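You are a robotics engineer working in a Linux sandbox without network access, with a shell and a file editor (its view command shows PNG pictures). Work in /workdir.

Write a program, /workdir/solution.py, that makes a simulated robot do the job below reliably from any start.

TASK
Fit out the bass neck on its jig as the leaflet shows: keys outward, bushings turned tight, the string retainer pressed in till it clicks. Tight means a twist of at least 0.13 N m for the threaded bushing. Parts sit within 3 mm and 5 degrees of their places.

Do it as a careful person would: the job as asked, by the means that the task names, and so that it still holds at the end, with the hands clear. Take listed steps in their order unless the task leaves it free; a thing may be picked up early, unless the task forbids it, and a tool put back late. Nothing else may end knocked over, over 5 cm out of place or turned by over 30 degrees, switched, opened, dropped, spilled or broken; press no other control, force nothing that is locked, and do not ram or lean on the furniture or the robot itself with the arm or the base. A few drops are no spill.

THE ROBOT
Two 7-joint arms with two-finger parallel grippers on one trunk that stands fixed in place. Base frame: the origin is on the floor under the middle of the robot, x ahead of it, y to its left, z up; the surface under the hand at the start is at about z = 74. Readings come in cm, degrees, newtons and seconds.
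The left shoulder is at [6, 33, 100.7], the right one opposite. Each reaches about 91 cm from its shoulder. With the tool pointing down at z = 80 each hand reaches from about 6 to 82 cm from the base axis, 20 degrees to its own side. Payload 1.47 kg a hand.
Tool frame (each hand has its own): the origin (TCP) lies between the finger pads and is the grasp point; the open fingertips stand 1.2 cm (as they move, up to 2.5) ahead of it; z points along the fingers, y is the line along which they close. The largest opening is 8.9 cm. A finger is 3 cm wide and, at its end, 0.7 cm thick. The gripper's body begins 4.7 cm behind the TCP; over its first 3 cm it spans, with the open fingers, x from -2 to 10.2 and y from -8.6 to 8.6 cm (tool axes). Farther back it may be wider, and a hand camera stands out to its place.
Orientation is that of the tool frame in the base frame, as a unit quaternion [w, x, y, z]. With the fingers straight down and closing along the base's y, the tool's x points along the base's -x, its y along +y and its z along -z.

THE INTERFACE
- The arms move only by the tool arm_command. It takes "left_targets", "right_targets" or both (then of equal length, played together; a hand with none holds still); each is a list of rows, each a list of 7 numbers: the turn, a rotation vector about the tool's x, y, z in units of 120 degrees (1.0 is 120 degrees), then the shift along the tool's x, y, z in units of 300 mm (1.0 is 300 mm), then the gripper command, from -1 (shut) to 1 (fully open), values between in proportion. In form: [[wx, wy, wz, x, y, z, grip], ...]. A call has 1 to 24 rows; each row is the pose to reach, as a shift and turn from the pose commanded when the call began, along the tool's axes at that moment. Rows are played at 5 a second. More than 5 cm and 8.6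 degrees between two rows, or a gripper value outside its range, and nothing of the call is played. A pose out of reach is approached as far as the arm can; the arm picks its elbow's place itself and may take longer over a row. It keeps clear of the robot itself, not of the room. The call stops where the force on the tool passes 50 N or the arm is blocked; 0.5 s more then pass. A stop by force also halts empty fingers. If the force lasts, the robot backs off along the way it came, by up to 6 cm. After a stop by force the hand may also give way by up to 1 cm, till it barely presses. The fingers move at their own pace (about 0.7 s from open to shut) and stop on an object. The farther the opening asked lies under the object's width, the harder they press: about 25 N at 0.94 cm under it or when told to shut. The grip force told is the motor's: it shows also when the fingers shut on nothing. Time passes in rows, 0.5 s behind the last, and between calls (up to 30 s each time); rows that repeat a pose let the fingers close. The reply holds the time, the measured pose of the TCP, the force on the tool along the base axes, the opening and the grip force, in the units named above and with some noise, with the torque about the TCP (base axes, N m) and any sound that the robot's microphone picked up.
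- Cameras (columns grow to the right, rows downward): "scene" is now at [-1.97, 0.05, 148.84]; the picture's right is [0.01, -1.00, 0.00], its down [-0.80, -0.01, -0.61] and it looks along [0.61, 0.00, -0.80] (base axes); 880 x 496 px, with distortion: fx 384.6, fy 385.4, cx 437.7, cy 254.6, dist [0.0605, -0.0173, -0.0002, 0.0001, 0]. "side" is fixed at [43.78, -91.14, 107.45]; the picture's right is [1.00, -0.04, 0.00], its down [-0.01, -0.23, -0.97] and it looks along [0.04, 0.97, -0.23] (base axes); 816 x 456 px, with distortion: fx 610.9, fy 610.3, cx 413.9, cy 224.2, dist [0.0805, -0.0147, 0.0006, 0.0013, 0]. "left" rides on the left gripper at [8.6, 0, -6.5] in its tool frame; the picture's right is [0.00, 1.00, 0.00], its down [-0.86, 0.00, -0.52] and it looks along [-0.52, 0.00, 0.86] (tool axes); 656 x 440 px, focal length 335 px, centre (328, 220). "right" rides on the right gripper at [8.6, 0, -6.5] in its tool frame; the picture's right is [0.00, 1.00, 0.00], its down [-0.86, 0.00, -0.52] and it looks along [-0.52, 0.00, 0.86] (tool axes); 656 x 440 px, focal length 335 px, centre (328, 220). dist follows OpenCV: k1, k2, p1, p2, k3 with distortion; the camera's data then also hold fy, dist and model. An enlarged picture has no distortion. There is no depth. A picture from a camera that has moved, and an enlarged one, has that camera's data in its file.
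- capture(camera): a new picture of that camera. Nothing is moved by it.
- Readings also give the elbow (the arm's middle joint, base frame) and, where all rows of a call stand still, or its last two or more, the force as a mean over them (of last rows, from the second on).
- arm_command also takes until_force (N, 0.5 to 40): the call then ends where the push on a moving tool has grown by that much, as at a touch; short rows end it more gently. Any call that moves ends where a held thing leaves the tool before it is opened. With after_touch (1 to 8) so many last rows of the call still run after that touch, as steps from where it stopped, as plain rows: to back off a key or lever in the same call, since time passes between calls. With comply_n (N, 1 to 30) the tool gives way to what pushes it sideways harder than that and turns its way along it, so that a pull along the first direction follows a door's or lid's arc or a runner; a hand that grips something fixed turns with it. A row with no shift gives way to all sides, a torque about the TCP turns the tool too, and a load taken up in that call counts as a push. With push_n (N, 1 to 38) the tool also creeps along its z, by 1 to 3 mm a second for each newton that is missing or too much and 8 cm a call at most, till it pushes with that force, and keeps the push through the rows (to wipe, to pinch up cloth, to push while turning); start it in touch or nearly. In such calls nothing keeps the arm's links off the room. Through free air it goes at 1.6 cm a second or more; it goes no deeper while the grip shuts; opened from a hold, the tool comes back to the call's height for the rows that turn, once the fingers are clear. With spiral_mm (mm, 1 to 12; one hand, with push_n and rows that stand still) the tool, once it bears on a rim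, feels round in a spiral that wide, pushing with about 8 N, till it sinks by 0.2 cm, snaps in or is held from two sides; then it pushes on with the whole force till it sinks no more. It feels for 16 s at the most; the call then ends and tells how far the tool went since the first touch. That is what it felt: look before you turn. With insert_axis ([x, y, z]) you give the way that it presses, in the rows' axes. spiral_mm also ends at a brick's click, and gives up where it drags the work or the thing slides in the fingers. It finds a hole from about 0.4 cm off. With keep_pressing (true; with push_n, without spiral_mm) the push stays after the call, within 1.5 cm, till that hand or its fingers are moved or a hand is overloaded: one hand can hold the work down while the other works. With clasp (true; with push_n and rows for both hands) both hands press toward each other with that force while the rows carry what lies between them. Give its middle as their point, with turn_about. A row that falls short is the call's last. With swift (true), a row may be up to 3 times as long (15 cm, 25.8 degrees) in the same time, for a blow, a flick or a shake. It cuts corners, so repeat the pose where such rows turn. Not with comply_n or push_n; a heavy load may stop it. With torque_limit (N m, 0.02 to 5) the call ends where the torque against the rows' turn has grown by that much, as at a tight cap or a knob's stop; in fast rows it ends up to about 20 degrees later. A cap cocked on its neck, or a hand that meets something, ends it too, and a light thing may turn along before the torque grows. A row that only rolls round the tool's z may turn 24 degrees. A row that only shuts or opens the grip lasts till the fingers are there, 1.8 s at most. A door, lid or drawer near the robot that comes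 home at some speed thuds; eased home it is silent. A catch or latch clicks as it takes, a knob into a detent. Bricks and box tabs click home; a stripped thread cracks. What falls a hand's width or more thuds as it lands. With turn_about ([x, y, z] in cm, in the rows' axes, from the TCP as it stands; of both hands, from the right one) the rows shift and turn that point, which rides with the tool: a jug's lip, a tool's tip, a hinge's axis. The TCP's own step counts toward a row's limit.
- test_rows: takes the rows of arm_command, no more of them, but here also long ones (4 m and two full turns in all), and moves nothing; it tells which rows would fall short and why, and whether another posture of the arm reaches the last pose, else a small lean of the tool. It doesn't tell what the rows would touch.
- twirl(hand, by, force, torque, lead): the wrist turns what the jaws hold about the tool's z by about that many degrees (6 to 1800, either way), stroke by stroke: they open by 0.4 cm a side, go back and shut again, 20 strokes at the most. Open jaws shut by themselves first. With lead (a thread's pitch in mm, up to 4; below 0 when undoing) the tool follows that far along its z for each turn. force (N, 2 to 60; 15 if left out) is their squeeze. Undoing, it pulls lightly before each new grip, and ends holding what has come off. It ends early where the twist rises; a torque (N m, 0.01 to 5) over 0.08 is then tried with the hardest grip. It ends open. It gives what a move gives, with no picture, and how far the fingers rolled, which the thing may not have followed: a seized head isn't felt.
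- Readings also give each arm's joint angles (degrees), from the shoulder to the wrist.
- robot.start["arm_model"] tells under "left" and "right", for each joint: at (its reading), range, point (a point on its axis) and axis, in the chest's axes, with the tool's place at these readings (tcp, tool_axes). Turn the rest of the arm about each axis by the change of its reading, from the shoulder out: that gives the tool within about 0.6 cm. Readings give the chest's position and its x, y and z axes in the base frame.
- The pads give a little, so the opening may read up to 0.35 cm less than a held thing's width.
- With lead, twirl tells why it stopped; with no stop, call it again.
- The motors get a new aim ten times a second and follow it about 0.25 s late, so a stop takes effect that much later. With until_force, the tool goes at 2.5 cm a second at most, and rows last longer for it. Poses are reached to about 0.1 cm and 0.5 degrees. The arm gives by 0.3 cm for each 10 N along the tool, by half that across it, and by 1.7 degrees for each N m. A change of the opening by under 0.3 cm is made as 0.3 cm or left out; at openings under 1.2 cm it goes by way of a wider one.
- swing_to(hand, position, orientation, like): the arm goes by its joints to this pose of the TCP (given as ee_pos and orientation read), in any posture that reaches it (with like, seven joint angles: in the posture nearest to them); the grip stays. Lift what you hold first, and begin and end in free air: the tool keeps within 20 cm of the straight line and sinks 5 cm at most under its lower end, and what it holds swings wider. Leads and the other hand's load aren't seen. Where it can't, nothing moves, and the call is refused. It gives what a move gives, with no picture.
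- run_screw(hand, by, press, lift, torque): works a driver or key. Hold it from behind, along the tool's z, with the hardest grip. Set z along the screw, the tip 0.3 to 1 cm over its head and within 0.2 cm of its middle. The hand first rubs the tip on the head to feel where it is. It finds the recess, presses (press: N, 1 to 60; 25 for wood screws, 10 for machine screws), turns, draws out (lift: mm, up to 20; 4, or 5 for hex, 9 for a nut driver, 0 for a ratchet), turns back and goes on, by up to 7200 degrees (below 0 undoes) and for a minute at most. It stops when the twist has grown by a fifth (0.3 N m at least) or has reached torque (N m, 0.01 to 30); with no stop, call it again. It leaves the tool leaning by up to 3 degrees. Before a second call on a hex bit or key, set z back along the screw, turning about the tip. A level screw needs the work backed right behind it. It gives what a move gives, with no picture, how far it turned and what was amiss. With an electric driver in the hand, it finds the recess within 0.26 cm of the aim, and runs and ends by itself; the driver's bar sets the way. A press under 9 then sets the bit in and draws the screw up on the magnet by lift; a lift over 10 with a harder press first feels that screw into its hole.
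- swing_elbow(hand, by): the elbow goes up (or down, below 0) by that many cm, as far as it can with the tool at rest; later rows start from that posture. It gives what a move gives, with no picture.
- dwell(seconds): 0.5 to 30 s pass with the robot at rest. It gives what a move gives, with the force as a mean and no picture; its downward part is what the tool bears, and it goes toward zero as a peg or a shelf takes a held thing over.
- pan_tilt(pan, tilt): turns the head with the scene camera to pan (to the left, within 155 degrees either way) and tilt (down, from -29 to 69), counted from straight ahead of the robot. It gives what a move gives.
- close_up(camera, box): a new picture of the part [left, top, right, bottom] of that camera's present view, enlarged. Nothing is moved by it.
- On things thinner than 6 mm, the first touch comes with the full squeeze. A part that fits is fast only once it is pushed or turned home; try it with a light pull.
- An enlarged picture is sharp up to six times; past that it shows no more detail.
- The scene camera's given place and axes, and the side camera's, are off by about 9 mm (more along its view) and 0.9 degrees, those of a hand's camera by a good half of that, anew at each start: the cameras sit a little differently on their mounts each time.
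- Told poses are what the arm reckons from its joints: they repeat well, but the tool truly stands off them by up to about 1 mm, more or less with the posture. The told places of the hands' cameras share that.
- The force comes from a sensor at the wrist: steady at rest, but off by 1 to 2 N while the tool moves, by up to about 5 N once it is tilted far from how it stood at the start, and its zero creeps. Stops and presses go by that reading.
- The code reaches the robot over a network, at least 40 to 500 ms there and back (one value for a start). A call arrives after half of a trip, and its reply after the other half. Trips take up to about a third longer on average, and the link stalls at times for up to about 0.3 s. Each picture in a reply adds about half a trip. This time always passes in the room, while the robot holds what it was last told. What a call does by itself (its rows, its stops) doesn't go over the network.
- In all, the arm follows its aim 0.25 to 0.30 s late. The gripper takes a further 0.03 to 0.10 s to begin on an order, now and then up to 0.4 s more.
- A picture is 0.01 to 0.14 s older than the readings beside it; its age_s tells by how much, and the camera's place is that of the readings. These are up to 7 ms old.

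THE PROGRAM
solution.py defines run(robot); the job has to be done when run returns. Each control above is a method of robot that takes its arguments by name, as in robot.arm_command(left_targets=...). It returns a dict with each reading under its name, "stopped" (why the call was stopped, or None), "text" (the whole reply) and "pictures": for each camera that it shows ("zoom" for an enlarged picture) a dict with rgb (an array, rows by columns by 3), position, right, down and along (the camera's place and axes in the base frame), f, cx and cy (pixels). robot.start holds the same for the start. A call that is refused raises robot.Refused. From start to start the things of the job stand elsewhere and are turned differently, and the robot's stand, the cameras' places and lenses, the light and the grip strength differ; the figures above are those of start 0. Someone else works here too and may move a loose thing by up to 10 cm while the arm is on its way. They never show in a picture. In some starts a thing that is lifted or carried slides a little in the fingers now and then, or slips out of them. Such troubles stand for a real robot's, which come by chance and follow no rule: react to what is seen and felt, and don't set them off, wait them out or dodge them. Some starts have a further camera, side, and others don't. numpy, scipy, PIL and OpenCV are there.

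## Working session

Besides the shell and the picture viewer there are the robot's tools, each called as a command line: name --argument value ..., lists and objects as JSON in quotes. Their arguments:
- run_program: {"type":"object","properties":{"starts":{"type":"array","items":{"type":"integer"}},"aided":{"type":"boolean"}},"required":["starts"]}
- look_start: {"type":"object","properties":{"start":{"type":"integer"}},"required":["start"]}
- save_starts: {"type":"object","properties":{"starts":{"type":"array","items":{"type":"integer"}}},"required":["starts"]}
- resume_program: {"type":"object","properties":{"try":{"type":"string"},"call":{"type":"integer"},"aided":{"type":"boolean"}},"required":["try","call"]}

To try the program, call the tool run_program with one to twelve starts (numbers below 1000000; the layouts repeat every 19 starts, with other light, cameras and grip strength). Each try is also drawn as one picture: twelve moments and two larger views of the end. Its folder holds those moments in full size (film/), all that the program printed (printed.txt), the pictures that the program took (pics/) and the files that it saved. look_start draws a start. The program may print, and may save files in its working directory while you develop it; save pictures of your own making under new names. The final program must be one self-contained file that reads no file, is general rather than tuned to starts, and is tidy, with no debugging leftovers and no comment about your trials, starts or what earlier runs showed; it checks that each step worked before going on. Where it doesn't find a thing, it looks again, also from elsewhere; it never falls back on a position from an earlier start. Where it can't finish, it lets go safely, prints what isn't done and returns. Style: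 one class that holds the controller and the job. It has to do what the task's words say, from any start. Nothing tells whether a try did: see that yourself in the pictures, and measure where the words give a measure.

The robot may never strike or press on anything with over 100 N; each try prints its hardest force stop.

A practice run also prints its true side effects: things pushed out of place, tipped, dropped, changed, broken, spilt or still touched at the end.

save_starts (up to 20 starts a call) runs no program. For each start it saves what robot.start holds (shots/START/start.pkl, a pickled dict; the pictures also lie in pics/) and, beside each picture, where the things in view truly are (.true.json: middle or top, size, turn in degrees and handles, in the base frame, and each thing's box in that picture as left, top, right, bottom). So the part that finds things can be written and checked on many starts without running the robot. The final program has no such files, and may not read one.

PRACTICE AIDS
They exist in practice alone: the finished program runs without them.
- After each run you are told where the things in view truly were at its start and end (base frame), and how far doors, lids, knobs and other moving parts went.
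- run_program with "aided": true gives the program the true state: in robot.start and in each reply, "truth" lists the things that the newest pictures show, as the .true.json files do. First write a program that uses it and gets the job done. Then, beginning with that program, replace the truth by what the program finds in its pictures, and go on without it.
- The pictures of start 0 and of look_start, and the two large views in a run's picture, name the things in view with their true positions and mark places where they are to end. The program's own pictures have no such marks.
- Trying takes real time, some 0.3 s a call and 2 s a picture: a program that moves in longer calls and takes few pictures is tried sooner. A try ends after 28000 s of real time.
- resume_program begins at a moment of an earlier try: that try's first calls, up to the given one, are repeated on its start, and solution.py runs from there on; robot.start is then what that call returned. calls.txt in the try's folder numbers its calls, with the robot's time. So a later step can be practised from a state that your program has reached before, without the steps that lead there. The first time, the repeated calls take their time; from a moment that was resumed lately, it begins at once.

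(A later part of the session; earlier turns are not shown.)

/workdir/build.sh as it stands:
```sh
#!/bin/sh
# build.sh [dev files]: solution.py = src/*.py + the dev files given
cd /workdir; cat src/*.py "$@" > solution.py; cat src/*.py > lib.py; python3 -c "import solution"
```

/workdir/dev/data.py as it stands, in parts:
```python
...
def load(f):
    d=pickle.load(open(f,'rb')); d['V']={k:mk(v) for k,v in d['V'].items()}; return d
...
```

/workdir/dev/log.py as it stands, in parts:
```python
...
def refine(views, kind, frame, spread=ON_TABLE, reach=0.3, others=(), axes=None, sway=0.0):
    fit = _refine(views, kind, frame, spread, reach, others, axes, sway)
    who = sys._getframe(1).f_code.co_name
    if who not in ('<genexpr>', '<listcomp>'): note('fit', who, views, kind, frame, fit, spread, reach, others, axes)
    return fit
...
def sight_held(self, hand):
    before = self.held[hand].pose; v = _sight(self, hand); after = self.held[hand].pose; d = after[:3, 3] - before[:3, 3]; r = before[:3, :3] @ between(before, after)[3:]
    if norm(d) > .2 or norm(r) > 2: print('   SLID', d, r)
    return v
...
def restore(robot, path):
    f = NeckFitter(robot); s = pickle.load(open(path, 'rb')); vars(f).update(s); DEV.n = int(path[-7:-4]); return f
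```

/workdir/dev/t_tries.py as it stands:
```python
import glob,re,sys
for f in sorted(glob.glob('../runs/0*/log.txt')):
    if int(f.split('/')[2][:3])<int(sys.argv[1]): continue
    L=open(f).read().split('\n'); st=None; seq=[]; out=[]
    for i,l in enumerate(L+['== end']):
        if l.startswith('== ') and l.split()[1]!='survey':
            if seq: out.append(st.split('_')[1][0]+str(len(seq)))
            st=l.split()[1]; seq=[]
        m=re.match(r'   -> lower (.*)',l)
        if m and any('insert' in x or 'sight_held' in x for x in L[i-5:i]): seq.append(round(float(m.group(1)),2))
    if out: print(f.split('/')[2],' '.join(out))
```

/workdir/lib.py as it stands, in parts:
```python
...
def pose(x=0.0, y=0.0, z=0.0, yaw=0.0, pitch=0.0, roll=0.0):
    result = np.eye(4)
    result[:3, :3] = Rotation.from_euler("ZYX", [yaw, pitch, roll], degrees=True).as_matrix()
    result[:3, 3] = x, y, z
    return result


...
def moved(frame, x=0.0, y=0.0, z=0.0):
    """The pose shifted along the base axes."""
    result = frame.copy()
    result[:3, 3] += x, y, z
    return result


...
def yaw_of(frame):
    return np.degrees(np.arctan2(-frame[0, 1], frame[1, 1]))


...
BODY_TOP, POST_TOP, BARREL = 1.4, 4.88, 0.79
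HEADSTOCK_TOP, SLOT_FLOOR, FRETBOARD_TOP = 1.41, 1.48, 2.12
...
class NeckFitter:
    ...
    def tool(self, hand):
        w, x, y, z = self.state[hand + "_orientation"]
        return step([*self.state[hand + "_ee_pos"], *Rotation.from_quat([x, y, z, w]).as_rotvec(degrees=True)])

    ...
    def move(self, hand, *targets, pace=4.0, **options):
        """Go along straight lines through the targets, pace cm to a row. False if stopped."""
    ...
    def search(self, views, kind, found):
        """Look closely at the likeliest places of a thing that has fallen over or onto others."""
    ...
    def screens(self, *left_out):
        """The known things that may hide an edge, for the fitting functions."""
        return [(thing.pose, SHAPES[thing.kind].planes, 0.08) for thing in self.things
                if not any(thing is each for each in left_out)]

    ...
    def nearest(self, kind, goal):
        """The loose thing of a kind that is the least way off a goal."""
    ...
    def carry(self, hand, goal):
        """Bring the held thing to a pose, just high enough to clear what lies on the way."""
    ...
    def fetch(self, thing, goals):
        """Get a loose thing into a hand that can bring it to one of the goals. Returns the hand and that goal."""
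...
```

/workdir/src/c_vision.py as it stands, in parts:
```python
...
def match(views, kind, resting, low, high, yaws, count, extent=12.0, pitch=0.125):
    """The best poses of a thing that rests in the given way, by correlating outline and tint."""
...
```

run_program --starts '[39,40,41,42,43,44,45,46,47,48,49,50]'

```text
start 39: the program ran to its end; ended at 1314 s after 367 calls; force stops 0; side effects: none; picture: runs/034_start39/film.png
truly, at the start (base frame, cm): machine head middle [54.5, 28.4, 76.4], turned 121.0 degrees; machine head middle [46.9, 13.3, 76.4], turned 82.0 degrees; machine head middle [53.3, 1.8, 76.4], turned -98.0 degrees; machine head middle [44.2, 2.0, 76.4], turned 81.0 degrees; bass neck middle [78.3, -3.8, 75.0], turned -98.0 degrees; bone nut middle [68.6, -13.7, 74.6], turned -3.0 degrees; threaded bushing middle [54.5, -28.1, 74.8], turned -57.0 degrees; threaded bushing middle [67.6, -28.6, 74.8], turned 3.0 degrees; threaded bushing middle [45.0, -10.9, 74.8], turned -85.0 degrees; threaded bushing middle [54.8, -13.6, 74.8], turned -106.0 degrees; string retainer middle [41.5, -31.0, 74.8], turned -127.0 degrees; bushing board middle [48.3, -27.5, 74.9], turned -90.0 degrees; burnt valve middle [50.8, 49.0, 79.2], turned -90.0 degrees; valve holder middle [50.8, 49.0, 74.9], turned -90.0 degrees; power lead middle [52.5, -51.2, 74.2]
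truly, at the end (base frame, cm): machine head middle [56.7, 8.6, 77.6], turned -90.0 degrees; machine head middle [65.9, 13.5, 77.6], turned 89.0 degrees; machine head middle [56.7, 13.6, 77.6], turned -91.0 degrees; machine head middle [65.9, 8.5, 77.6], turned 89.0 degrees; bass neck middle [61.2, -7.2, 77.6], turned -90.0 degrees; bone nut middle [61.3, 3.9, 78.7], turned 90.0 degrees; threaded bushing middle [58.8, 13.5, 78.0], turned 4.0 degrees; threaded bushing middle [58.8, 8.5, 78.0], turned 5.0 degrees; threaded bushing middle [63.8, 8.5, 78.0], turned -55.0 degrees; threaded bushing middle [63.8, 13.5, 78.0], turned -115.0 degrees; string retainer middle [61.3, 6.2, 78.1], turned 177.0 degrees; burnt valve middle [50.8, 49.0, 79.2], turned -90.0 degrees; valve holder middle [50.8, 49.0, 74.9], turned -90.0 degrees; power lead middle [52.5, -51.2, 74.2]; bushing board middle [48.3, -27.5, 74.9], turned -90.0 degrees; patch lead middle [52.3, -59.7, 74.3]
real 1186s The neck is fitted out.

start 40: the program ran to its end; ended at 1248 s after 352 calls; force stops 0; side effects: none; picture: runs/034_start40/film.png
truly, at the start (base frame, cm): machine head middle [38.9, 27.5, 76.4], turned 72.0 degrees; machine head middle [38.8, 17.1, 76.4], turned -132.0 degrees; machine head middle [40.3, 37.7, 76.4], turned 179.0 degrees; machine head middle [43.9, 3.1, 76.4], turned -79.0 degrees; bass neck middle [67.3, 5.9, 75.0], turned 100.0 degrees; bone nut middle [32.2, 16.1, 74.6], turned -2.0 degrees; threaded bushing middle [32.9, -0.7, 74.8], turned 110.0 degrees; threaded bushing middle [42.8, -3.5, 75.7], turned -110.0 degrees; threaded bushing middle [36.6, -17.6, 74.8], turned -109.0 degrees; threaded bushing middle [32.0, 10.2, 74.8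], turned 80.0 degrees; string retainer middle [37.2, 5.0, 74.8], turned 154.0 degrees; bushing board middle [41.6, -11.3, 74.9], turned -91.0 degrees; power plug middle [53.7, -34.1, 74.5], turned 90.0 degrees; power lead middle [42.5, -36.2, 74.2]; power plug middle [53.7, -38.3, 74.5], turned 90.0 degrees; burnt valve middle [40.8, 64.0, 79.2], turned -90.0 degrees
truly, at the end (base frame, cm): machine head middle [55.9, 28.5, 77.6], turned 89.0 degrees; machine head middle [46.7, 28.6, 77.6], turned -91.0 degrees; machine head middle [55.9, 23.5, 77.6], turned 90.0 degrees; machine head middle [46.7, 23.6, 77.6], turned -91.0 degrees; bass neck middle [51.2, 7.8, 77.6], turned -90.0 degrees; bone nut middle [51.1, 18.9, 78.7], turned 90.0 degrees; threaded bushing middle [48.8, 28.5, 78.0], turned 125.0 degrees; threaded bushing middle [53.8, 23.5, 78.0], turned -114.0 degrees; threaded bushing middle [48.8, 23.5, 78.0], turned -114.0 degrees; threaded bushing middle [53.8, 28.5, 78.0], turned 65.0 degrees; string retainer middle [51.3, 21.1, 78.1], turned -167.0 degrees; patch lead middle [42.3, -44.7, 74.3]; power lead middle [42.5, -53.4, 74.2]; power lead middle [42.5, -36.2, 74.2]; burnt valve middle [40.8, 64.0, 79.2], turned -90.0 degrees; valve holder middle [40.8, 64.0, 74.9], turned -90.0 degrees
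real 1206s The neck is fitted out.

start 41: the program ran to its end; ended at 1355 s after 380 calls; force stops 0; side effects: none; picture: runs/034_start41/film.png
truly, at the start (base frame, cm): machine head middle [55.3, 0.5, 76.4], turned -168.0 degrees; machine head middle [51.8, 12.9, 76.4], turned -158.0 degrees; machine head middle [55.1, 27.9, 76.4], turned -173.0 degrees; machine head middle [47.6, -11.4, 76.4], turned 22.0 degrees; bass neck middle [74.4, -9.9, 75.0], turned -86.0 degrees; bone nut middle [46.9, 19.2, 74.6], turned -6.0 degrees; threaded bushing middle [61.7, -38.9, 74.8], turned 164.0 degrees; threaded bushing middle [53.4, -11.0, 74.8], turned 10.0 degrees; threaded bushing middle [45.9, 6.9, 74.8], turned -126.0 degrees; threaded bushing middle [53.8, -25.0, 74.8], turned 168.0 degrees; string retainer middle [42.8, -24.7, 74.8], turned -176.0 degrees; bushing board middle [48.3, -27.5, 74.9], turned -90.0 degrees
truly, at the end (base frame, cm): machine head middle [65.9, 8.5, 77.6], turned 90.0 degrees; machine head middle [65.9, 13.5, 77.6], turned 89.0 degrees; machine head middle [56.7, 13.6, 77.6], turned -91.0 degrees; machine head middle [56.7, 8.5, 77.6], turned -91.0 degrees; bass neck middle [61.2, -7.2, 77.6], turned -90.0 degrees; bone nut middle [61.3, 3.8, 78.7], turned -90.0 degrees; threaded bushing middle [58.8, 8.5, 78.0], turned -175.0 degrees; threaded bushing middle [63.8, 8.5, 78.0], turned 6.0 degrees; threaded bushing middle [63.8, 13.5, 78.0], turned -115.0 degrees; threaded bushing middle [58.8, 13.5, 78.0], turned -175.0 degrees; string retainer middle [61.2, 6.1, 78.1], turned 164.0 degrees; burnt valve middle [50.8, 49.0, 79.2], turned -90.0 degrees; valve holder middle [50.8, 49.0, 74.9],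 turned -90.0 degrees; power lead middle [52.5, -51.2, 74.2]; bushing board middle [48.3, -27.5, 74.9], turned -90.0 degrees; patch lead middle [52.3, -59.7, 74.3]
real 1248s head 1: the head has moved|The neck is fitted out.

start 42: the program ran to its end; ended at 1270 s after 370 calls; force stops 0; side effects: none; picture: runs/034_start42/film.png
truly, at the start (base frame, cm): machine head middle [45.0, 18.5, 76.4], turned 161.0 degrees; machine head middle [59.6, 24.8, 76.4], turned -148.0 degrees; machine head middle [52.4, -2.2, 76.4], turned -95.0 degrees; machine head middle [43.2, -16.5, 76.4], turned -178.0 degrees; bass neck middle [77.1, -2.1, 75.0], turned -96.0 degrees; bone nut middle [67.8, -1.3, 74.6], turned -17.0 degrees; threaded bushing middle [51.8, -10.0, 74.8], turned 148.0 degrees; threaded bushing middle [43.4, -37.1, 74.8], turned 152.0 degrees; threaded bushing middle [45.6, -2.1, 74.8], turned 36.0 degrees; threaded bushing middle [66.4, -11.1, 74.8], turned 128.0 degrees; string retainer middle [46.0, -7.7, 74.8], turned -157.0 degrees; bushing board middle [48.3, -27.5, 74.9], turned -90.0 degrees; power lead middle [52.5, -51.2, 74.2]; power plug middle [63.7, -49.1, 74.5], turned 90.0 degrees; power plug middle [63.7, -53.3, 74.5], turned 90.0 degrees; burnt valve middle [50.8, 49.0, 79.2], turned -90.0 degrees
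truly, at the end (base frame, cm): machine head middle [65.9, 8.5, 77.6], turned 89.0 degrees; machine head middle [65.9, 13.5, 77.6], turned 89.0 degrees; machine head middle [56.7, 13.6, 77.6], turned -91.0 degrees; machine head middle [56.7, 8.6, 77.6], turned -90.0 degrees; bass neck middle [61.2, -7.2, 77.6], turned -90.0 degrees; bone nut middle [61.3, 3.9, 78.7], turned -90.0 degrees; threaded bushing middle [58.8, 13.5, 78.0], turned 125.0 degrees; threaded bushing middle [58.8, 8.5, 78.0], turned -174.0 degrees; threaded bushing middle [63.8, 13.5, 78.0], turned 5.0 degrees; threaded bushing middle [63.8, 8.5, 78.0], turned 125.0 degrees; string retainer middle [61.3, 6.2, 78.1], turned -156.0 degrees; burnt valve middle [50.8, 49.0, 79.2], turned -90.0 degrees; valve holder middle [50.8, 49.0, 74.9], turned -90.0 degrees; power lead middle [52.5, -51.2, 74.2]; bushing board middle [48.3, -27.5, 74.9], turned -90.0 degrees; patch lead middle [52.3, -59.7, 74.3]
real 1195s The neck is fitted out.

start 43: the program ran to its end; ended at 1323 s after 376 calls; force stops 0; side effects: none; picture: runs/034_start43/film.png
truly, at the start (base frame, cm): machine head middle [50.3, -6.4, 76.4], turned 18.0 degrees; machine head middle [41.4, 14.9, 76.4], turned 116.0 degrees; machine head middle [63.1, -4.6, 76.4], turned 156.0 degrees; machine head middle [48.7, 7.3, 76.4], turned -71.0 degrees; bass neck middle [74.6, 8.4, 75.0], turned 96.0 degrees; bone nut middle [40.2, 5.5, 74.6], turned -152.0 degrees; threaded bushing middle [38.3, -6.3, 74.8], turned -3.0 degrees; threaded bushing middle [63.7, -24.2, 74.8], turned -96.0 degrees; threaded bushing middle [38.2, -31.6, 74.8], turned 101.0 degrees; threaded bushing middle [58.2, -33.3, 74.8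], turned 30.0 degrees; string retainer middle [36.9, -17.7, 74.8], turned 126.0 degrees; bushing board middle [43.3, -22.5, 74.9], turned -90.0 degrees; power lead middle [47.5, -46.2, 74.2]
truly, at the end (base frame, cm): machine head middle [51.7, 13.6, 77.6], turned -91.0 degrees; machine head middle [60.9, 18.5, 77.6], turned 89.0 degrees; machine head middle [60.9, 13.5, 77.6], turned 89.0 degrees; machine head middle [51.7, 18.6, 77.6], turned -91.0 degrees; bass neck middle [56.2, -2.2, 77.6], turned -90.0 degrees; bone nut middle [56.3, 8.8, 78.7], turned -90.0 degrees; threaded bushing middle [58.8, 18.5, 78.0], turned 4.0 degrees; threaded bushing middle [58.8, 13.5, 78.0], turned -56.0 degrees; threaded bushing middle [53.8, 13.5, 78.0], turned 124.0 degrees; threaded bushing middle [53.8, 18.5, 78.0], turned 64.0 degrees; string retainer middle [56.3, 11.1, 78.1], turned -175.0 degrees; burnt valve middle [45.8, 54.0, 79.2], turned -90.0 degrees; power lead middle [47.5, -46.2, 74.2]; valve holder middle [45.8, 54.0, 74.9], turned -90.0 degrees; patch lead middle [47.3, -54.7, 74.3]; power lead middle [47.5, -63.4, 74.2]
real 1241s The neck is fitted out.

start 44: the program ran to its end; ended at 1259 s after 362 calls; force stops 0; side effects: none; picture: runs/034_start44/film.png
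truly, at the start (base frame, cm): machine head middle [39.8, 15.6, 76.4], turned 24.0 degrees; machine head middle [47.5, 23.6, 76.4], turned -69.0 degrees; machine head middle [44.8, 31.4, 76.4], turned -106.0 degrees; machine head middle [48.6, -7.2, 76.4], turned 128.0 degrees; bass neck middle [74.7, -3.5, 75.0], turned -85.0 degrees; bone nut middle [37.7, -26.1, 74.6], turned -132.0 degrees; threaded bushing middle [43.0, -1.1, 74.8], turned -83.0 degrees; threaded bushing middle [36.1, -38.3, 74.8], turned -58.0 degrees; threaded bushing middle [40.8, -9.1, 74.8], turned 153.0 degrees; threaded bushing middle [48.6, 4.5, 74.8], turned -39.0 degrees; string retainer middle [63.7, -24.4, 74.8], turned -166.0 degrees; bushing board middle [43.3, -27.5, 74.9], turned -90.0 degrees; burnt valve middle [45.8, 49.0, 79.2], turned -90.0 degrees; power lead middle [47.5, -51.2, 74.2]; valve holder middle [45.8, 49.0, 74.9], turned -90.0 degrees
truly, at the end (base frame, cm): machine head middle [60.9, 13.5, 77.6], turned 89.0 degrees; machine head middle [51.7, 13.5, 77.6], turned -90.0 degrees; machine head middle [51.7, 8.5, 77.6], turned -90.0 degrees; machine head middle [60.9, 8.5, 77.6], turned 90.0 degrees; bass neck middle [56.2, -7.2, 77.6], turned -90.0 degrees; bone nut middle [56.3, 3.8, 78.7], turned -90.0 degrees; threaded bushing middle [58.8, 8.5, 78.0], turned -116.0 degrees; threaded bushing middle [53.8, 8.5, 78.0], turned 5.0 degrees; threaded bushing middle [53.8, 13.5, 78.0], turned -176.0 degrees; threaded bushing middle [58.8, 13.5, 78.0], turned -57.0 degrees; string retainer middle [56.3, 6.1, 78.1], turned 152.0 degrees; burnt valve middle [45.8, 49.0, 79.2], turned -90.0 degrees; valve holder middle [45.8, 49.0, 74.9], turned -90.0 degrees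; power lead middle [47.5, -51.2, 74.2]; bushing board middle [43.3, -27.5, 74.9], turned -90.0 degrees; patch lead middle [47.3, -59.7, 74.3]
real 1187s The neck is fitted out.

start 45: the program ran to its end; ended at 1535 s after 443 calls; force stops 0; side effects: none; picture: runs/034_start45/film.png
truly, at the start (base frame, cm): machine head middle [60.2, 20.3, 76.4], turned 16.0 degrees; machine head middle [53.3, 2.7, 76.4], turned -1.0 degrees; machine head middle [61.5, -3.1, 76.4], turned 159.0 degrees; machine head middle [60.8, 7.0, 76.4], turned -75.0 degrees; bass neck middle [86.3, -5.7, 75.0], turned -82.0 degrees; bone nut middle [64.4, -22.6, 74.6], turned 70.0 degrees; threaded bushing middle [62.1, 13.3, 74.8], turned 74.0 degrees; threaded bushing middle [53.0, -26.2, 74.8], turned 142.0 degrees; threaded bushing middle [63.6, -9.6, 74.8], turned 151.0 degrees; threaded bushing middle [59.8, -15.6, 75.6], turned 73.0 degrees; string retainer middle [55.8, -6.5, 74.8], turned -100.0 degrees; bushing board middle [58.5, -22.7, 74.9], turned -90.0 degrees; burnt valve middle [60.8, 54.0, 79.2], turned -90.0 degrees
truly, at the end (base frame, cm): machine head middle [75.9, 18.4, 77.6], turned 89.0 degrees; machine head middle [66.7, 13.6, 77.6], turned -91.0 degrees; machine head middle [75.9, 13.4, 77.6], turned 89.0 degrees; machine head middle [66.7, 18.6, 77.6], turned -91.0 degrees; bass neck middle [71.3, -2.2, 77.6], turned -90.0 degrees; bone nut middle [71.3, 8.8, 78.7], turned 90.0 degrees; threaded bushing middle [73.8, 18.5, 78.0], turned 64.0 degrees; threaded bushing middle [68.8, 13.5, 78.0], turned 124.0 degrees; threaded bushing middle [73.8, 13.5, 78.0], turned -176.0 degrees; threaded bushing middle [68.8, 18.5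, 78.0], turned 124.0 degrees; string retainer middle [71.3, 11.1, 78.1], turned -162.0 degrees; burnt valve middle [60.8, 54.0, 79.2], turned -90.0 degrees; valve holder middle [60.8, 54.0, 74.9], turned -90.0 degrees; power lead middle [62.5, -46.2, 74.2]; patch lead middle [62.3, -54.8, 74.3]; bushing board middle [58.4, -23.0, 74.9], turned -90.0 degrees
real 1364s The neck is fitted out.

start 46: the program ran to its end; ended at 1262 s after 355 calls; force stops 0; side effects: none; picture: runs/034_start46/film.png
truly, at the start (base frame, cm): machine head middle [29.3, 39.5, 76.4], turned 32.0 degrees; machine head middle [27.4, 20.3, 76.4], turned 39.0 degrees; machine head middle [41.6, 26.5, 76.4], turned 71.0 degrees; machine head middle [22.4, -27.3, 76.4], turned 11.0 degrees; bass neck middle [58.6, 9.9, 75.0], turned -85.0 degrees; bone nut middle [47.8, 12.1, 74.6], turned 134.0 degrees; threaded bushing middle [26.5, 7.3, 74.8], turned -16.0 degrees; threaded bushing middle [33.0, 7.4, 74.8], turned -143.0 degrees; threaded bushing middle [34.1, -8.7, 74.8], turned 144.0 degrees; threaded bushing middle [35.4, -28.7, 74.8], turned 38.0 degrees; string retainer middle [51.5, -25.6, 74.8], turned -94.0 degrees; leaflet middle [77.7, -6.1, 87.3], turned -90.0 degrees; bushing board middle [28.3, -22.5, 74.9], turned -90.0 degrees; burnt valve middle [30.8, 54.0, 79.2], turned -90.0 degrees; scrap tray middle [45.3, 50.5, 75.5], turned -90.0 degrees; power plug middle [43.7, -44.1, 74.5], turned 90.0 degrees
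truly, at the end (base frame, cm): machine head middle [36.7, 18.6, 77.6], turned -91.0 degrees; machine head middle [45.9, 13.5, 77.6], turned 89.0 degrees; machine head middle [45.9, 18.5, 77.6], turned 89.0 degrees; machine head middle [36.7, 13.6, 77.6], turned -91.0 degrees; bass neck middle [41.3, -2.2, 77.6], turned -90.0 degrees; bone nut middle [41.4, 8.8, 78.7], turned 90.0 degrees; threaded bushing middle [43.8, 13.5, 78.0], turned 5.0 degrees; threaded bushing middle [43.8, 18.5, 78.0], turned -175.0 degrees; threaded bushing middle [38.8, 18.5, 78.0], turned 125.0 degrees; threaded bushing middle [38.8, 13.5, 78.0], turned 66.0 degrees; string retainer middle [41.3, 11.1, 78.1], turned 179.0 degrees; burnt valve middle [30.8, 54.0, 79.2], turned -90.0 degrees; power lead middle [32.5, -46.2, 74.2]; valve holder middle [30.8, 54.0, 74.9], turned -90.0 degrees; patch lead middle [32.3, -54.7, 74.3]; power plug middle [43.7, -44.1, 74.5], turned 90.0 degrees
real 1211s head 4: the head has moved|The neck is fitted out.

start 47: the program ran to its end; ended at 1284 s after 359 calls; force stops 0; side effects: none; picture: runs/034_start47/film.png
truly, at the start (base frame, cm): machine head middle [40.6, 21.0, 76.4], turned 91.0 degrees; machine head middle [35.3, 31.8, 76.4], turned -71.0 degrees; machine head middle [35.6, 2.1, 76.4], turned -2.0 degrees; machine head middle [41.6, 14.3, 76.4], turned -99.0 degrees; bass neck middle [67.2, 0.2, 75.0], turned -90.0 degrees; bone nut middle [45.3, -20.2, 74.6], turned 21.0 degrees; threaded bushing middle [43.8, -5.3, 74.8], turned 49.0 degrees; threaded bushing middle [58.7, -36.2, 74.8], turned -169.0 degrees; threaded bushing middle [57.5, -16.6, 74.8], turned -36.0 degrees; threaded bushing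 middle [35.5, -6.1, 74.8], turned -49.0 degrees; string retainer middle [41.9, -10.9, 74.8], turned -90.0 degrees; bushing board middle [38.3, -27.5, 74.9], turned -90.0 degrees; burnt valve middle [40.8, 49.0, 79.2], turned -90.0 degrees; scrap tray middle [55.3, 45.5, 75.5], turned -90.0 degrees; valve holder middle [40.8, 49.0, 74.9], turned -90.0 degrees
truly, at the end (base frame, cm): machine head middle [55.9, 13.5, 77.6], turned 89.0 degrees; machine head middle [46.7, 8.6, 77.6], turned -90.0 degrees; machine head middle [55.9, 8.5, 77.6], turned 90.0 degrees; machine head middle [46.7, 13.6, 77.6], turned -91.0 degrees; bass neck middle [51.3, -7.2, 77.6], turned -90.0 degrees; bone nut middle [51.3, 3.8, 78.7], turned 90.0 degrees; threaded bushing middle [53.8, 13.5, 78.0], turned 66.0 degrees; threaded bushing middle [48.8, 8.5, 78.0], turned -113.0 degrees; threaded bushing middle [48.8, 13.5, 78.0], turned 6.0 degrees; threaded bushing middle [53.8, 8.5, 78.0], turned -52.0 degrees; string retainer middle [51.3, 6.1, 78.1], turned -180.0 degrees; burnt valve middle [40.8, 49.0, 79.2], turned -90.0 degrees; valve holder middle [40.8, 49.0, 74.9], turned -90.0 degrees; power lead middle [42.5, -51.2, 74.2]; patch lead middle [42.3, -59.7, 74.3]; bushing board middle [38.3, -27.5, 74.9], turned -90.0 degrees
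real 1172s The neck is fitted out.

start 48: the program ran to its end; ended at 1657 s after 541 calls; force stops 0; side effects: none; picture: runs/034_start48/film.png
truly, at the start (base frame, cm): machine head middle [49.2, 39.4, 76.4], turned 155.0 degrees; machine head middle [39.3, 30.3, 76.4], turned 45.0 degrees; machine head middle [38.6, 23.2, 76.4], turned 91.0 degrees; machine head middle [34.1, 15.3, 76.4], turned -164.0 degrees; bass neck middle [67.3, 11.4, 75.0], turned -95.0 degrees; bone nut middle [37.2, 5.8, 74.6], turned 72.0 degrees; threaded bushing middle [31.9, 27.2, 74.8], turned -92.0 degrees; threaded bushing middle [58.1, 14.7, 74.8], turned -67.0 degrees; threaded bushing middle [49.5, -21.7, 74.8], turned 160.0 degrees; threaded bushing middle [41.0, 11.0, 74.8], turned 89.0 degrees; string retainer middle [46.5, -3.5, 75.0], turned -157.0 degrees; bushing board middle [38.3, -12.5, 74.9], turned -90.0 degrees; power plug middle [53.7, -34.1, 74.5], turned 90.0 degrees; burnt valve middle [40.8, 64.0, 79.2], turned -90.0 degrees; power lead middle [42.5, -36.2, 74.2]; power plug middle [53.7, -38.3, 74.5], turned 90.0 degrees
truly, at the end (base frame, cm): machine head middle [55.9, 28.5, 77.6], turned 89.0 degrees; machine head middle [46.7, 28.6, 77.6], turned -91.0 degrees; machine head middle [55.9, 23.5, 77.6], turned 89.0 degrees; machine head middle [46.7, 23.6, 77.6], turned -91.0 degrees; bass neck middle [51.2, 7.8, 77.6], turned -90.0 degrees; bone nut middle [51.3, 18.8, 78.7], turned 90.0 degrees; threaded bushing middle [48.8, 28.5, 78.0], turned -118.0 degrees; threaded bushing middle [53.8, 28.5, 78.0], turned -117.0 degrees; threaded bushing middle [48.8, 23.5, 78.0], turned -178.0 degrees; threaded bushing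 middle [53.8, 23.5, 78.0], turned 62.0 degrees; string retainer middle [51.3, 21.1, 78.1], turned 152.0 degrees; patch lead middle [42.3, -44.7, 74.3]; power lead middle [42.5, -53.4, 74.2]; power lead middle [42.5, -36.2, 74.2]; burnt valve middle [40.8, 64.0, 79.2], turned -90.0 degrees; valve holder middle [40.8, 64.0, 74.9], turned -90.0 degrees
real 1506s head 3: the head is not properly in the fingers|bushing 4: the bushing did not go in|bushing 4: the bushing did not go in|The neck is fitted out.

start 49: the program ran to its end; ended at 1294 s after 361 calls; force stops 0; side effects: none; picture: runs/034_start49/film.png
truly, at the start (base frame, cm): machine head middle [66.1, 29.6, 76.4], turned 31.0 degrees; machine head middle [57.0, 35.6, 76.4], turned 161.0 degrees; machine head middle [49.1, 33.0, 76.4], turned -70.0 degrees; machine head middle [51.4, 8.2, 76.4], turned 134.0 degrees; bass neck middle [78.3, -4.2, 75.0], turned 83.0 degrees; bone nut middle [43.4, 17.5, 74.6], turned -69.0 degrees; threaded bushing middle [54.1, -11.2, 74.8], turned 115.0 degrees; threaded bushing middle [42.7, -28.1, 74.8], turned 12.0 degrees; threaded bushing middle [68.2, 1.2, 74.8], turned 85.0 degrees; threaded bushing middle [66.4, -31.8, 74.8], turned -163.0 degrees; string retainer middle [43.1, -8.0, 74.8], turned 134.0 degrees; bushing board middle [48.3, -22.5, 74.9], turned -90.0 degrees; burnt valve middle [50.8, 54.0, 79.2], turned -90.0 degrees; valve holder middle [50.8, 54.0, 74.9], turned -90.0 degrees
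truly, at the end (base frame, cm): machine head middle [65.9, 18.5, 77.6], turned 89.0 degrees; machine head middle [56.7, 13.6, 77.6], turned -90.0 degrees; machine head middle [56.7, 18.6, 77.6], turned -91.0 degrees; machine head middle [65.9, 13.5, 77.6], turned 90.0 degrees; bass neck middle [61.2, -2.2, 77.6], turned -90.0 degrees; bone nut middle [61.3, 8.8, 78.7], turned -90.0 degrees; threaded bushing middle [63.8, 13.5, 78.0], turned 125.0 degrees; threaded bushing middle [58.8, 18.5, 78.0], turned 64.0 degrees; threaded bushing middle [63.8, 18.5, 78.0], turned 63.0 degrees; threaded bushing middle [58.8, 13.6, 78.0], turned -116.0 degrees; string retainer middle [61.3, 11.1, 78.1], turned -180.0 degrees; burnt valve middle [50.8, 54.0, 79.2], turned -90.0 degrees; valve holder middle [50.8, 54.0, 74.9], turned -90.0 degrees; power lead middle [52.5, -46.2, 74.2]; patch lead middle [52.3, -54.7, 74.3]; power lead middle [52.5, -63.4, 74.2]
real 1208s The neck is fitted out.

start 50: the program ran to its end; ended at 1515 s after 426 calls; force stops 0; side effects: none; picture: runs/034_start50/film.png
truly, at the start (base frame, cm): machine head middle [56.9, 29.8, 76.4], turned -84.0 degrees; machine head middle [48.6, 11.1, 76.4], turned 119.0 degrees; machine head middle [65.7, 23.5, 76.4], turned -103.0 degrees; machine head middle [47.6, -4.9, 76.4], turned 123.0 degrees; bass neck middle [78.5, 3.2, 75.0], turned -93.0 degrees; bone nut middle [50.9, 3.1, 74.6], turned 159.0 degrees; threaded bushing middle [55.0, -2.2, 74.8], turned 163.0 degrees; threaded bushing middle [43.5, -31.2, 74.8], turned 1.0 degrees; threaded bushing middle [67.4, -22.6, 74.8], turned -138.0 degrees; threaded bushing middle [67.9, -10.1, 74.8], turned 153.0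 degrees; string retainer middle [55.7, -19.2, 74.8], turned 11.0 degrees; bushing board middle [48.3, -22.5, 74.9], turned -90.0 degrees; burnt valve middle [50.8, 54.0, 79.2], turned -90.0 degrees; valve holder middle [50.8, 54.0, 74.9], turned -90.0 degrees; power lead middle [52.5, -46.2, 74.2]; scrap tray middle [65.3, 50.5, 75.5], turned -90.0 degrees
truly, at the end (base frame, cm): machine head middle [56.7, 18.6, 77.6], turned -91.0 degrees; machine head middle [65.9, 13.5, 77.6], turned 89.0 degrees; machine head middle [65.9, 18.5, 77.6], turned 89.0 degrees; machine head middle [56.7, 13.5, 77.6], turned -90.0 degrees; bass neck middle [61.3, -2.2, 77.6], turned -90.0 degrees; bone nut middle [61.3, 8.8, 78.7], turned 90.0 degrees; threaded bushing middle [63.8, 18.5, 78.0], turned 127.0 degrees; threaded bushing middle [58.8, 13.5, 78.0], turned 67.0 degrees; threaded bushing middle [58.8, 18.5, 78.0], turned -113.0 degrees; threaded bushing middle [63.8, 13.5, 78.0], turned -174.0 degrees; string retainer middle [61.3, 11.1, 78.1], turned -104.0 degrees; burnt valve middle [50.8, 54.0, 79.2], turned -90.0 degrees; valve holder middle [50.8, 54.0, 74.9], turned -90.0 degrees; power lead middle [52.5, -46.2, 74.2]; patch lead middle [52.3, -54.7, 74.3]; power lead middle [52.5, -63.4, 74.2]
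real 1349s retainer: the retainer is not properly in the fingers|The neck is fitted out.
```

```bash
cd /workdir/dev; python3 t_tries.py 34; ../lg 34:48 "== start_bushing (4" | grep -v "fit_loosely\|things\|fit spot\|move<lower l n=[234] \[\|move<insert" | cut -c1-150 | awk 'NR<30 || /lower [0-9]|^bush|^==|plan/' | tr '\n' '~' | sed 's/~ -> lower/ ->/g' | tr '~' '\n' | head -70
```

```text
034_start39 h1 h1 h1 h1 n1 b1 b1 b1 b1 n2 r1
034_start40 h1 h1 h3 h6 n1 b1 b1 b1 b1 n1 r1
034_start41 h1 h1 h2 h1 n1 b1 b1 b1 b1 n1 r1
034_start42 h1 h2 h1 h1 n1 b1 b1 b1 b1 n1 r1
034_start43 h1 h1 h1 h3 n1 b1 b1 b1 b1 n1 r1
034_start44 h2 h1 h2 h2 n1 b1 b1 b1 b1 n1 r2
034_start45 h1 h1 h1 h1 n1 b1 b1 b2 b1 n3 r1
034_start46 h1 h1 h3 h1 n1 b1 b1 b1 b1 n1 r1
034_start47 h1 h1 h1 h1 n1 b1 b1 b1 b1 n1 r1
034_start48 h1 h1 h1 h1 n1 b1 b1 b1 b17 b17 b3 n1 r1
034_start49 h1 h1 h1 h1 n1 b1 b1 b1 b1 n1 r2
034_start50 h1 h1 h2 h2 n1 b1 b1 b1 b1 n1 r1
== start_bushing (4,) call 259
 plan bushing fit left w 1.7 o 2.7 lean 0 roll 0 to [48.77 23.5 77.22] tilt 0 0.1s
 best inspect bushing [262, 264] sup 0.93 ev 40 [ 49.5 -21.63 74. ] yaw 40.3 tilt 0 d [ 0.02 0.04 0 0. 0 -5.44]
 plan bushing fit left w 1.7 o 2.7 lean 0 roll 0 to [48.77 23.5 77.22] tilt 0 0.1s
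 fit take bushing [267] sup 0.95 ev 22 [ 49.5 -21.6 74. ] yaw 40.5 tilt 0 d [0.02 0.02 0 0. 0 0.19]
#268 1033s move<take l n=2 {'uf': 5} [ 49.55 -21.58 77.5 ] yaw -109.7 tilt 0.1 w 2.64 F [0.2, -0.6, 1.2] 
#269 1034s grip<take l n=2 [ 49.54 -21.58 77.49] yaw -109.7 tilt 0.1 w 1.67 F [0.1, -0.6, 1.1] 
#270 1036s move<take l n=3 [ 49.5 -21.6 78.66] yaw -109.7 tilt 0.1 w 1.67 F [0.2, -0.8, 0.7] 
#271 1041s move<carry l n=23 [48.73 23.56 84.29] yaw -59.6 tilt 0.6 w 1.67 F [0.2, -0.9, 0.9] 
 fit sight_held bushing [272] sup 0.97 ev 13 [48.71 23.5 80.8 ] yaw 90.5 tilt 1 d [-0.03 -0.02 0 0. 0 -0.09]
 best sight_held bushing [272] sup 0.99 ev 13 [48.73 23.47 80.77] yaw 90.2 tilt 1 d [-0.06 -0.02 0.03 0.13 -0.28 0.18]
 fit insert head [272] sup 0.77 ev 4 [48.79 23.46 75.2 ] yaw -89.8 tilt 0 d [ 0.03 0.02 0 0. 0 -0.01]
#274 1044s move<lower l n=16 {'uf': 6} [48.93 23.31 83.51] yaw -60.1 tilt 0.3 w 1.67 F [0.2, -1.0, 1.1] r5 TOUCH -> 2.801
 fit sight_held bushing [276] sup 1.00 ev 14 [48.9 23.32 80.76] yaw 89.8 tilt 0 d [-0.01 0 0 0 0 0.2 ]
 best sight_held bushing [276] sup 1.00 ev 14 [48.92 23.29 80.72] yaw 89.7 tilt 0 d [-0.04 0 0.04 0.19 0.05 0.31]
 fit insert head [276] sup 0.75 ev 5 [48.79 23.51 75.2 ] yaw -89.8 tilt 0 d [-0.01 0.02 0 0. 0 0 ]
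#278 1049s move<lower l n=16 {'uf': 6} [48.91 23.39 83.52] yaw -59.6 tilt 0.2 w 1.67 F [0.2, -0.9, 1.2] r5 TOUCH -> 2.811
 fit sight_held bushing [280] sup 0.99 ev 13 [48.89 23.38 80.74] yaw 90.3 tilt 0 d [0 0 0 0 0 0.]
 best sight_held bushing [280] sup 1.00 ev 13 [48.89 23.37 80.71] yaw 90.2 tilt 1 d [-0.02 -0.01 0.03 0.36 0.5 0.12]
 fit insert head [280] sup 0.78 ev 5 [48.82 23.47 75.2 ] yaw -89.8 tilt 0 d [ 0.03 0.05 0 0. 0 0 ]
#282 1053s move<lower l n=16 {'uf': 6} [48.88 23.41 83.51] yaw -59.6 tilt 0.2 w 1.67 F [0.3, -1.0, 1.2] r4 TOUCH -> 2.801
 fit sight_held bushing [284] sup 0.98 ev 13 [48.87 23.38 80.76] yaw 90.1 tilt 0 d [0 0 0 0 0 0.14]
 best sight_held bushing [284] sup 1.00 ev 14 [48.87 23.37 80.74] yaw 90.1 tilt 1 d [-0.01 -0.01 0.02 0.36 0.49 0.18]
 fit insert head [284] sup 0.71 ev 4 [48.82 23.46 75.2 ] yaw -89.8 tilt 0 d [ 0.03 0.05 0 0. 0 0 ]
#286 1058s move<lower l n=16 {'uf': 6} [48.89 23.42 83.47] yaw -59.6 tilt 0.2 w 1.67 F [0.0, -0.8, 1.6] r4 TOUCH -> 2.761 -> 2.791 -> 2.771 -> 2.761 -> 2.641 -> 2.675 -> 2.766 -> 2.775 -> 2.766 -> 2.756 -> 2.756 -> 2.746 -> 2.636
bushing 4: the bushing did not go in -> 0.007
== start_bushing (4,) call 340
== survey () call 340
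 plan bushing fit left w 1.7 o 2.7 lean 0 roll 0 to [48.77 23.5 77.22] tilt 0 0.2s
 plan bushing fit left w 1.7 o 2.7 lean 0 roll 0 to [48.77 23.5 77.22] tilt 0 0.1s -> 2.791 -> 2.801 -> 2.761 -> 2.781 -> 2.781 -> 2.771 -> 2.741 -> 2.621 -> 2.691 -> 2.751 -> 2.75 -> 2.742 -> 2.751 -> 2.731 -> 2.741 -> 2.531
bushing 4: the bushing did not go in -> 0.0
== start_bushing (4,) call 432
== survey () call 432
 plan bushing fit left w 1.7 o 2.7 lean 0 roll 0 to [48.77 23.5 77.22] tilt 0 0.1s
 plan bushing fit left w 1.7 o 2.7 lean 0 roll 0 to [48.77 23.5 77.22] tilt 0 0.1s -> 2.671 -> 2.821 -> 0.611
== tighten_bushing (4,) call 467
== fit_nut () call 482
 plan nut fit left w 0.6 o 1.8 lean 0 roll 0 to [51.29 18.78 78.08] tilt 0 0.0s
 plan nut fit left w 0.6 o 1.8 lean 0 roll 0 to [51.29 18.78 78.08] tilt 0 0.0s -> 0.062
== fit_retainer () call 503
 plan retainer give right w 0.4 o 1.4 lean 0 roll 0 to [46.53 -3.51 74.4 ] tilt 180 0.2s
 plan retainer give right w 0.4 o 1.4 lean 0 roll 0 to [46.55 -3.55 74.4 ] tilt 180 0.3s -> 0.384
```

```bash
cd /workdir/dev; cat > t_bias2.py <<'E'
import glob,re,sys,numpy as np
np.set_printoptions(precision=2,suppress=True,linewidth=200)
def vec(s): return np.array(s.split(),float)
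rows=[]
for f in sorted(glob.glob('../runs/0*/log.txt')):
    if int(f.split('/')[2][:3])<26: continue
    L=open(f).read().split('\n'); st=None; seq=[]
    for i,l in enumerate(L+['== end']):
        if l.startswith('== ') and l.split()[1]!='survey':
            if seq and st==sys.argv[1]: rows.append((f.split('/')[2],arg,seq))
            st=l.split()[1]; arg=l.split()[2] if len(l.split())>2 else ''; seq=[]
        m=re.match(r'   -> lower (.*)',l)
        if m and any('insert' in x or 'sight_held' in x for x in L[i-5:i]):
            j=i-1
            while not L[j].startswith('#'): j-=1
            p=re.search(r'\} \[([^]]*)\] yaw (\S+)',L[j]); seq.append((float(m.group(1)),vec(p.group(1)),float(p.group(2))))
import collections
by=collections.defaultdict(list)
for r,a,s in rows: by[int(round(s[0][2]/30))*30%360].append((r[4:],len(s),s[0][0]))
for k in sorted(by): print(k,len(by[k]),'multi:',[(r,n,round(h,2)) for r,n,h in by[k] if n>1])
E
python3 t_bias2.py start_bushing; python3 t_bias2.py fit_head
```

```text
60 3 multi: [('start8', 3, 2.64)]
120 1 multi: []
180 145 multi: [('start1', 2, 2.57), ('start15', 6, 2.82), ('start16', 16, 1.94), ('start18', 2, 2.61), ('start21', 2, 2.63), ('start22', 2, 2.54), ('start26', 2, 2.6), ('start31', 2, 2.56), ('start45', 2, 2.53)]
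240 10 multi: [('start37', 2, 2.86)]
300 4 multi: [('start29', 2, 2.68), ('start48', 17, 2.8), ('start48', 17, 2.79), ('start48', 3, 2.67)]
0 23 multi: [('start1', 2, 0.39), ('start22', 2, 0.32), ('start25', 2, 0.38), ('start27', 4, 0.4), ('start43', 3, 0.32), ('start44', 2, 0.39), ('start46', 3, 0.44)]
30 36 multi: [('start1', 15, 0.48), ('start15', 14, 0.33), ('start16', 7, 0.36), ('start6', 2, 0.37), ('start8', 7, 0.34), ('start20', 2, 0.42), ('start25', 2, 0.39), ('start32', 2, 0.37), ('start34', 2, 0.34), ('start35', 2, 0.4), ('start36', 3, 0.43), ('start40', 6, 0.41), ('start44', 2, 0.41), ('start50', 2, 0.4)]
60 2 multi: []
120 1 multi: []
150 3 multi: []
180 77 multi: [('start11', 2, 0.34), ('start29', 2, 0.34), ('start33', 2, 0.47), ('start35', 2, 0.31), ('start38', 2, 0.37), ('start42', 2, 0.3), ('start44', 2, 0.36)]
300 19 multi: [('start11', 2, 0.43), ('start40', 3, 0.49), ('start41', 2, 0.34), ('start50', 2, 0.47)]
330 2 multi: [('start21', 2, 0.33)]
```

```bash
cd /workdir/dev; cat x_tight.py | head -20; cat t_bias.py | head -30; grep "^== start_bushing (1\|^== fit_head" ../runs/034_start48/log.txt ../runs/034_start40/log.txt ../runs/034_start44/log.txt; python3 -c "
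import json;print(json.load(open('../shots/25/pics/000_left.true.json')))" | cut -c1-700
```

```text
# practice only: measure the tightness after the job
def dev_run(robot):
    f = NeckFitter(robot); f.work(); dump(f)
    def yaw(b):
        v = f.look('left', b.pose[:3, 3], 6)
        fit = _refine([v], 'bushing', b.pose, (0.1, 0.1, 0, 0, 0, 10), 0.2, f.screens(b)); b.pose = fit.pose
        t = [x for x in f.state.get('truth', []) if 'threaded' in x['name'] and norm(np.array(x['centre'][:2]) - b.pose[:2, 3]) < 1]
        return '%.1f (truth %s)' % (yaw_of(fit.pose), t[0]['yaw'] if t else None)
    def twist():
        f.call('dwell', seconds=0.5); return f.state['left_wrist_torque'][2]
    def seize(b):
        f.move('left', downward(*b.pose[:2, 3], b.pose[2, 3] + 1.03 + tip_ahead(1.7), 180 + wrap(yaw_of(b.pose) + 30 - 180, 60)))
        zero = twist(); f.grip('left', 0); return zero
    for n in (1, 2, 3, 4):
        b = f.fitted['bushing %d' % n]; f.opening['left'] = 2.7
        f.travel('left', downward(*b.pose[:2, 3], b.pose[2, 3] + 1.03 + tip_ahead(1.7) + 3, 180 + wrap(yaw_of(b.pose) + 30 - 180, 60)))
        f.move('left', moved(f.aim['left'], z=-3))
        print('   TT', n, 'yaw', yaw(b))
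        if n in (1, 4):
            for limit in (0.10, 0.13, 0.16, 0.19, 0.22, 0.26):
from data import *
import re
offs=[(0,0),(0,0),*circle(0.05,count=6),*circle(0.1,count=8)]
R=[]
for f in sorted(glob.glob('../runs/017_start*/log.txt')+glob.glob('../runs/020_start*/log.txt')):
    on=False;k=0;a=None
    for l in open(f):
        if l.startswith('==') and 'survey' not in l: on='start_bushing' in l;k=0;a=None
        if not on: continue
        num=lambda s:[float(x) for x in s.split(' d [')[1].strip(']\n').split()]
        if 'fit sight_held' in l: a=num(l); c=[0]*6; sl=0
        if 'best sight_held' in l: b=num(l)
        if 'SLID' in l: sl=1
        if 'fit insert' in l: c=num(l)
        if l.startswith('#') and 'move<lower' in l: yaw=float(re.search(r'yaw (\S+)',l).group(1)); tilt=float(re.search(r'tilt (\S+)',l).group(1))
        if '-> lower' in l and a:
            h=float(l.split()[-1]); o=downward(0,0,0,yaw)[:2,:2].T@offs[k%16]
            R.append((k,*o,0 if sl else a[0]-b[0],b[4]*(1-sl),tilt,h,int(f.split('start')[1].split('/')[0]),yaw))
            k+=1;a=None
R=np.array(R); S=R[(R[:,6]<1)&(R[:,0]>0)]; print(S)
from scipy.optimize import minimize
from scipy.special import expit
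def nll(p):
    e=np.hypot(R[:,1]-p[2]*R[:,3]+p[0],R[:,2]+p[1]); P=expit((p[3]-e)/p[4]).clip(1e-4,1-1e-4); y=R[:,6]<1
    return -(y*np.log(P)+(1-y)*np.log(1-P)).sum()
print(minimize(nll,[.05,0,.5,.06,.03],method='Nelder-Mead').x*10, len(R))
../runs/034_start48/log.txt:== fit_head ((-2.5, 2.5),) call 24
../runs/034_start48/log.txt:== fit_head ((2.5, 2.5),) call 52
../runs/034_start48/log.txt:== fit_head ((-2.5, -2.5),) call 68
../runs/034_start48/log.txt:== fit_head ((-2.5, -2.5),) call 82
../runs/034_start48/log.txt:== fit_head ((2.5, -2.5),) call 109
../runs/034_start48/log.txt:== start_bushing (1,) call 157
../runs/034_start40/log.txt:== fit_head ((-2.5, 2.5),) call 24
../runs/034_start40/log.txt:== fit_head ((2.5, 2.5),) call 52
../runs/034_start40/log.txt:== fit_head ((-2.5, -2.5),) call 68
../runs/034_start40/log.txt:== fit_head ((2.5, -2.5),) call 92
../runs/034_start40/log.txt:== start_bushing (1,) call 167
../runs/034_start44/log.txt:== fit_head ((-2.5, 2.5),) call 24
../runs/034_start44/log.txt:== fit_head ((2.5, 2.5),) call 56
../runs/034_start44/log.txt:== fit_head ((-2.5, -2.5),) call 72
../runs/034_start44/log.txt:== fit_head ((2.5, -2.5),) call 92
../runs/034_start44/log.txt:== start_bushing (1,) call 144
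{'time_s': 0.0, 'things': [{'name': 'machine head', 'centre': [39.8, 15.6, 76.4], 'size': [3.0, 6.6, 4.8], 'yaw': 24.0, 'tilt': 0, 'foot_top_z': [74.0, 78.8], 'box': [321, 96, 382, 142]}, {'name': 'machine head', 'centre': [47.5, 23.6, 76.4], 'size': [3.0, 6.6, 4.8], 'yaw': -69.0, 'tilt': 0, 'foot_top_z': [74.0, 78.8], 'box': [395, 159, 429, 216]}, {'name': 'machine head', 'centre': [44.8, 31.4, 76.4], 'size': [3.0, 6.6, 4.8], 'yaw': -106.0, 'tilt': 0, 'foot_top_z': [74.0, 78.8], 'box': [453, 136, 500, 196]}, {'name': 'machine head', 'centre': [48.6, -7.2, 76.4], 'size': [3.0, 6.6, 4.8], 'yaw': 128.0, 'tilt': 0, 'foot_top_z': [74.0, 78.8], 'box': [134, 165, 191, 214]}, {'name': 'bass neck', 
```

```bash
cd /workdir/dev; cat > x_basin.py <<'E'
def dev_run(robot):
    f = restore(robot, STATE)
    head = f.fitted[f"head {NUMBER}"]
    seat = head.pose @ pose(z=BODY_TOP + HEADSTOCK_TOP - BARREL)
    bushing = f.nearest("bushing", seat)
    _, goal0 = f.fetch(bushing, [seat @ pose(yaw=turn) for turn in range(0, 360, 60)])
    rim = POST_TOP - BODY_TOP - HEADSTOCK_TOP + BARREL
    yaw0 = yaw_of(goal0 @ inv(f.held['left'].pose))
    for want in YAWS:
        goal = goal0 @ pose(yaw=60 * round((want - yaw0) / 60))
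        try: f.carry("left", moved(goal, z=rim + 0.9))
        except RuntimeError as e: print('   BB', want, e); continue
        view = f.sight_held('left')
        fit = refine([view], 'head', head.pose, (0.1, 0.1, 0, 0, 0, 0.2), 0.15, f.screens(head))
        seat2 = fit.pose @ inv(head.pose) @ goal
        held = f.held['left']; X, Y = view.tool[:3, 0], view.tool[:3, 1]
        def touch(x, y):
            target = moved(seat2, *(x * X + y * Y)[:2]) @ inv(held.pose)
            f.move('left', moved(target, z=rim + 0.3), moved(target, z=rim + 0.3), pace=1.5)
            f.move('left', moved(target, z=rim - 0.6), pace=0.15, until_force=3)
            T = f.tool('left') @ held.pose; d = T[:3, 3] - seat2[:3, 3]
            f.move('left', moved(f.aim['left'], z=rim + 0.5 - d[2]), pace=1)
            return round(d @ X, 2), round(d @ Y, 2), round(d[2], 2)
        xs = [touch(x, 0) for x in (-0.28, -0.21, -0.14, -0.07, 0, 0.07, 0.14)]
        w = np.array([max(0.001, max(t[2] for t in xs) - t[2]) ** 2 for t in xs]); cx = w @ [t[0] for t in xs] / w.sum()
        ys = [touch(cx, y) for y in (-0.14, -0.07, 0, 0.07, 0.14)]
        v2 = f.sight_held('left')
        print('   BB yaw %.0f q7 %.0f post' % (yaw_of(view.tool), f.state['left_joint angles'][6]), fit.pose[:2, 3], 'sup %.2f' % fit.support, 'held', held.pose[:3, 3], '\n   BB   x', ' '.join('%.2f:%.2f' % (t[0], t[2]) for t in xs), '\n   BB   y', ' '.join('%.2f:%.2f' % (t[1], t[2]) for t in ys), 'at %.2f' % cx)
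E
echo "STATE='/workdir/runs/034_start48/state259.pkl'; NUMBER=4; YAWS=(-60,-120,180,120,60,0)" > x_par.py; cd ..; ./build.sh dev/log.py dev/x_basin.py dev/x_par.py
```

```text
(no output)
```

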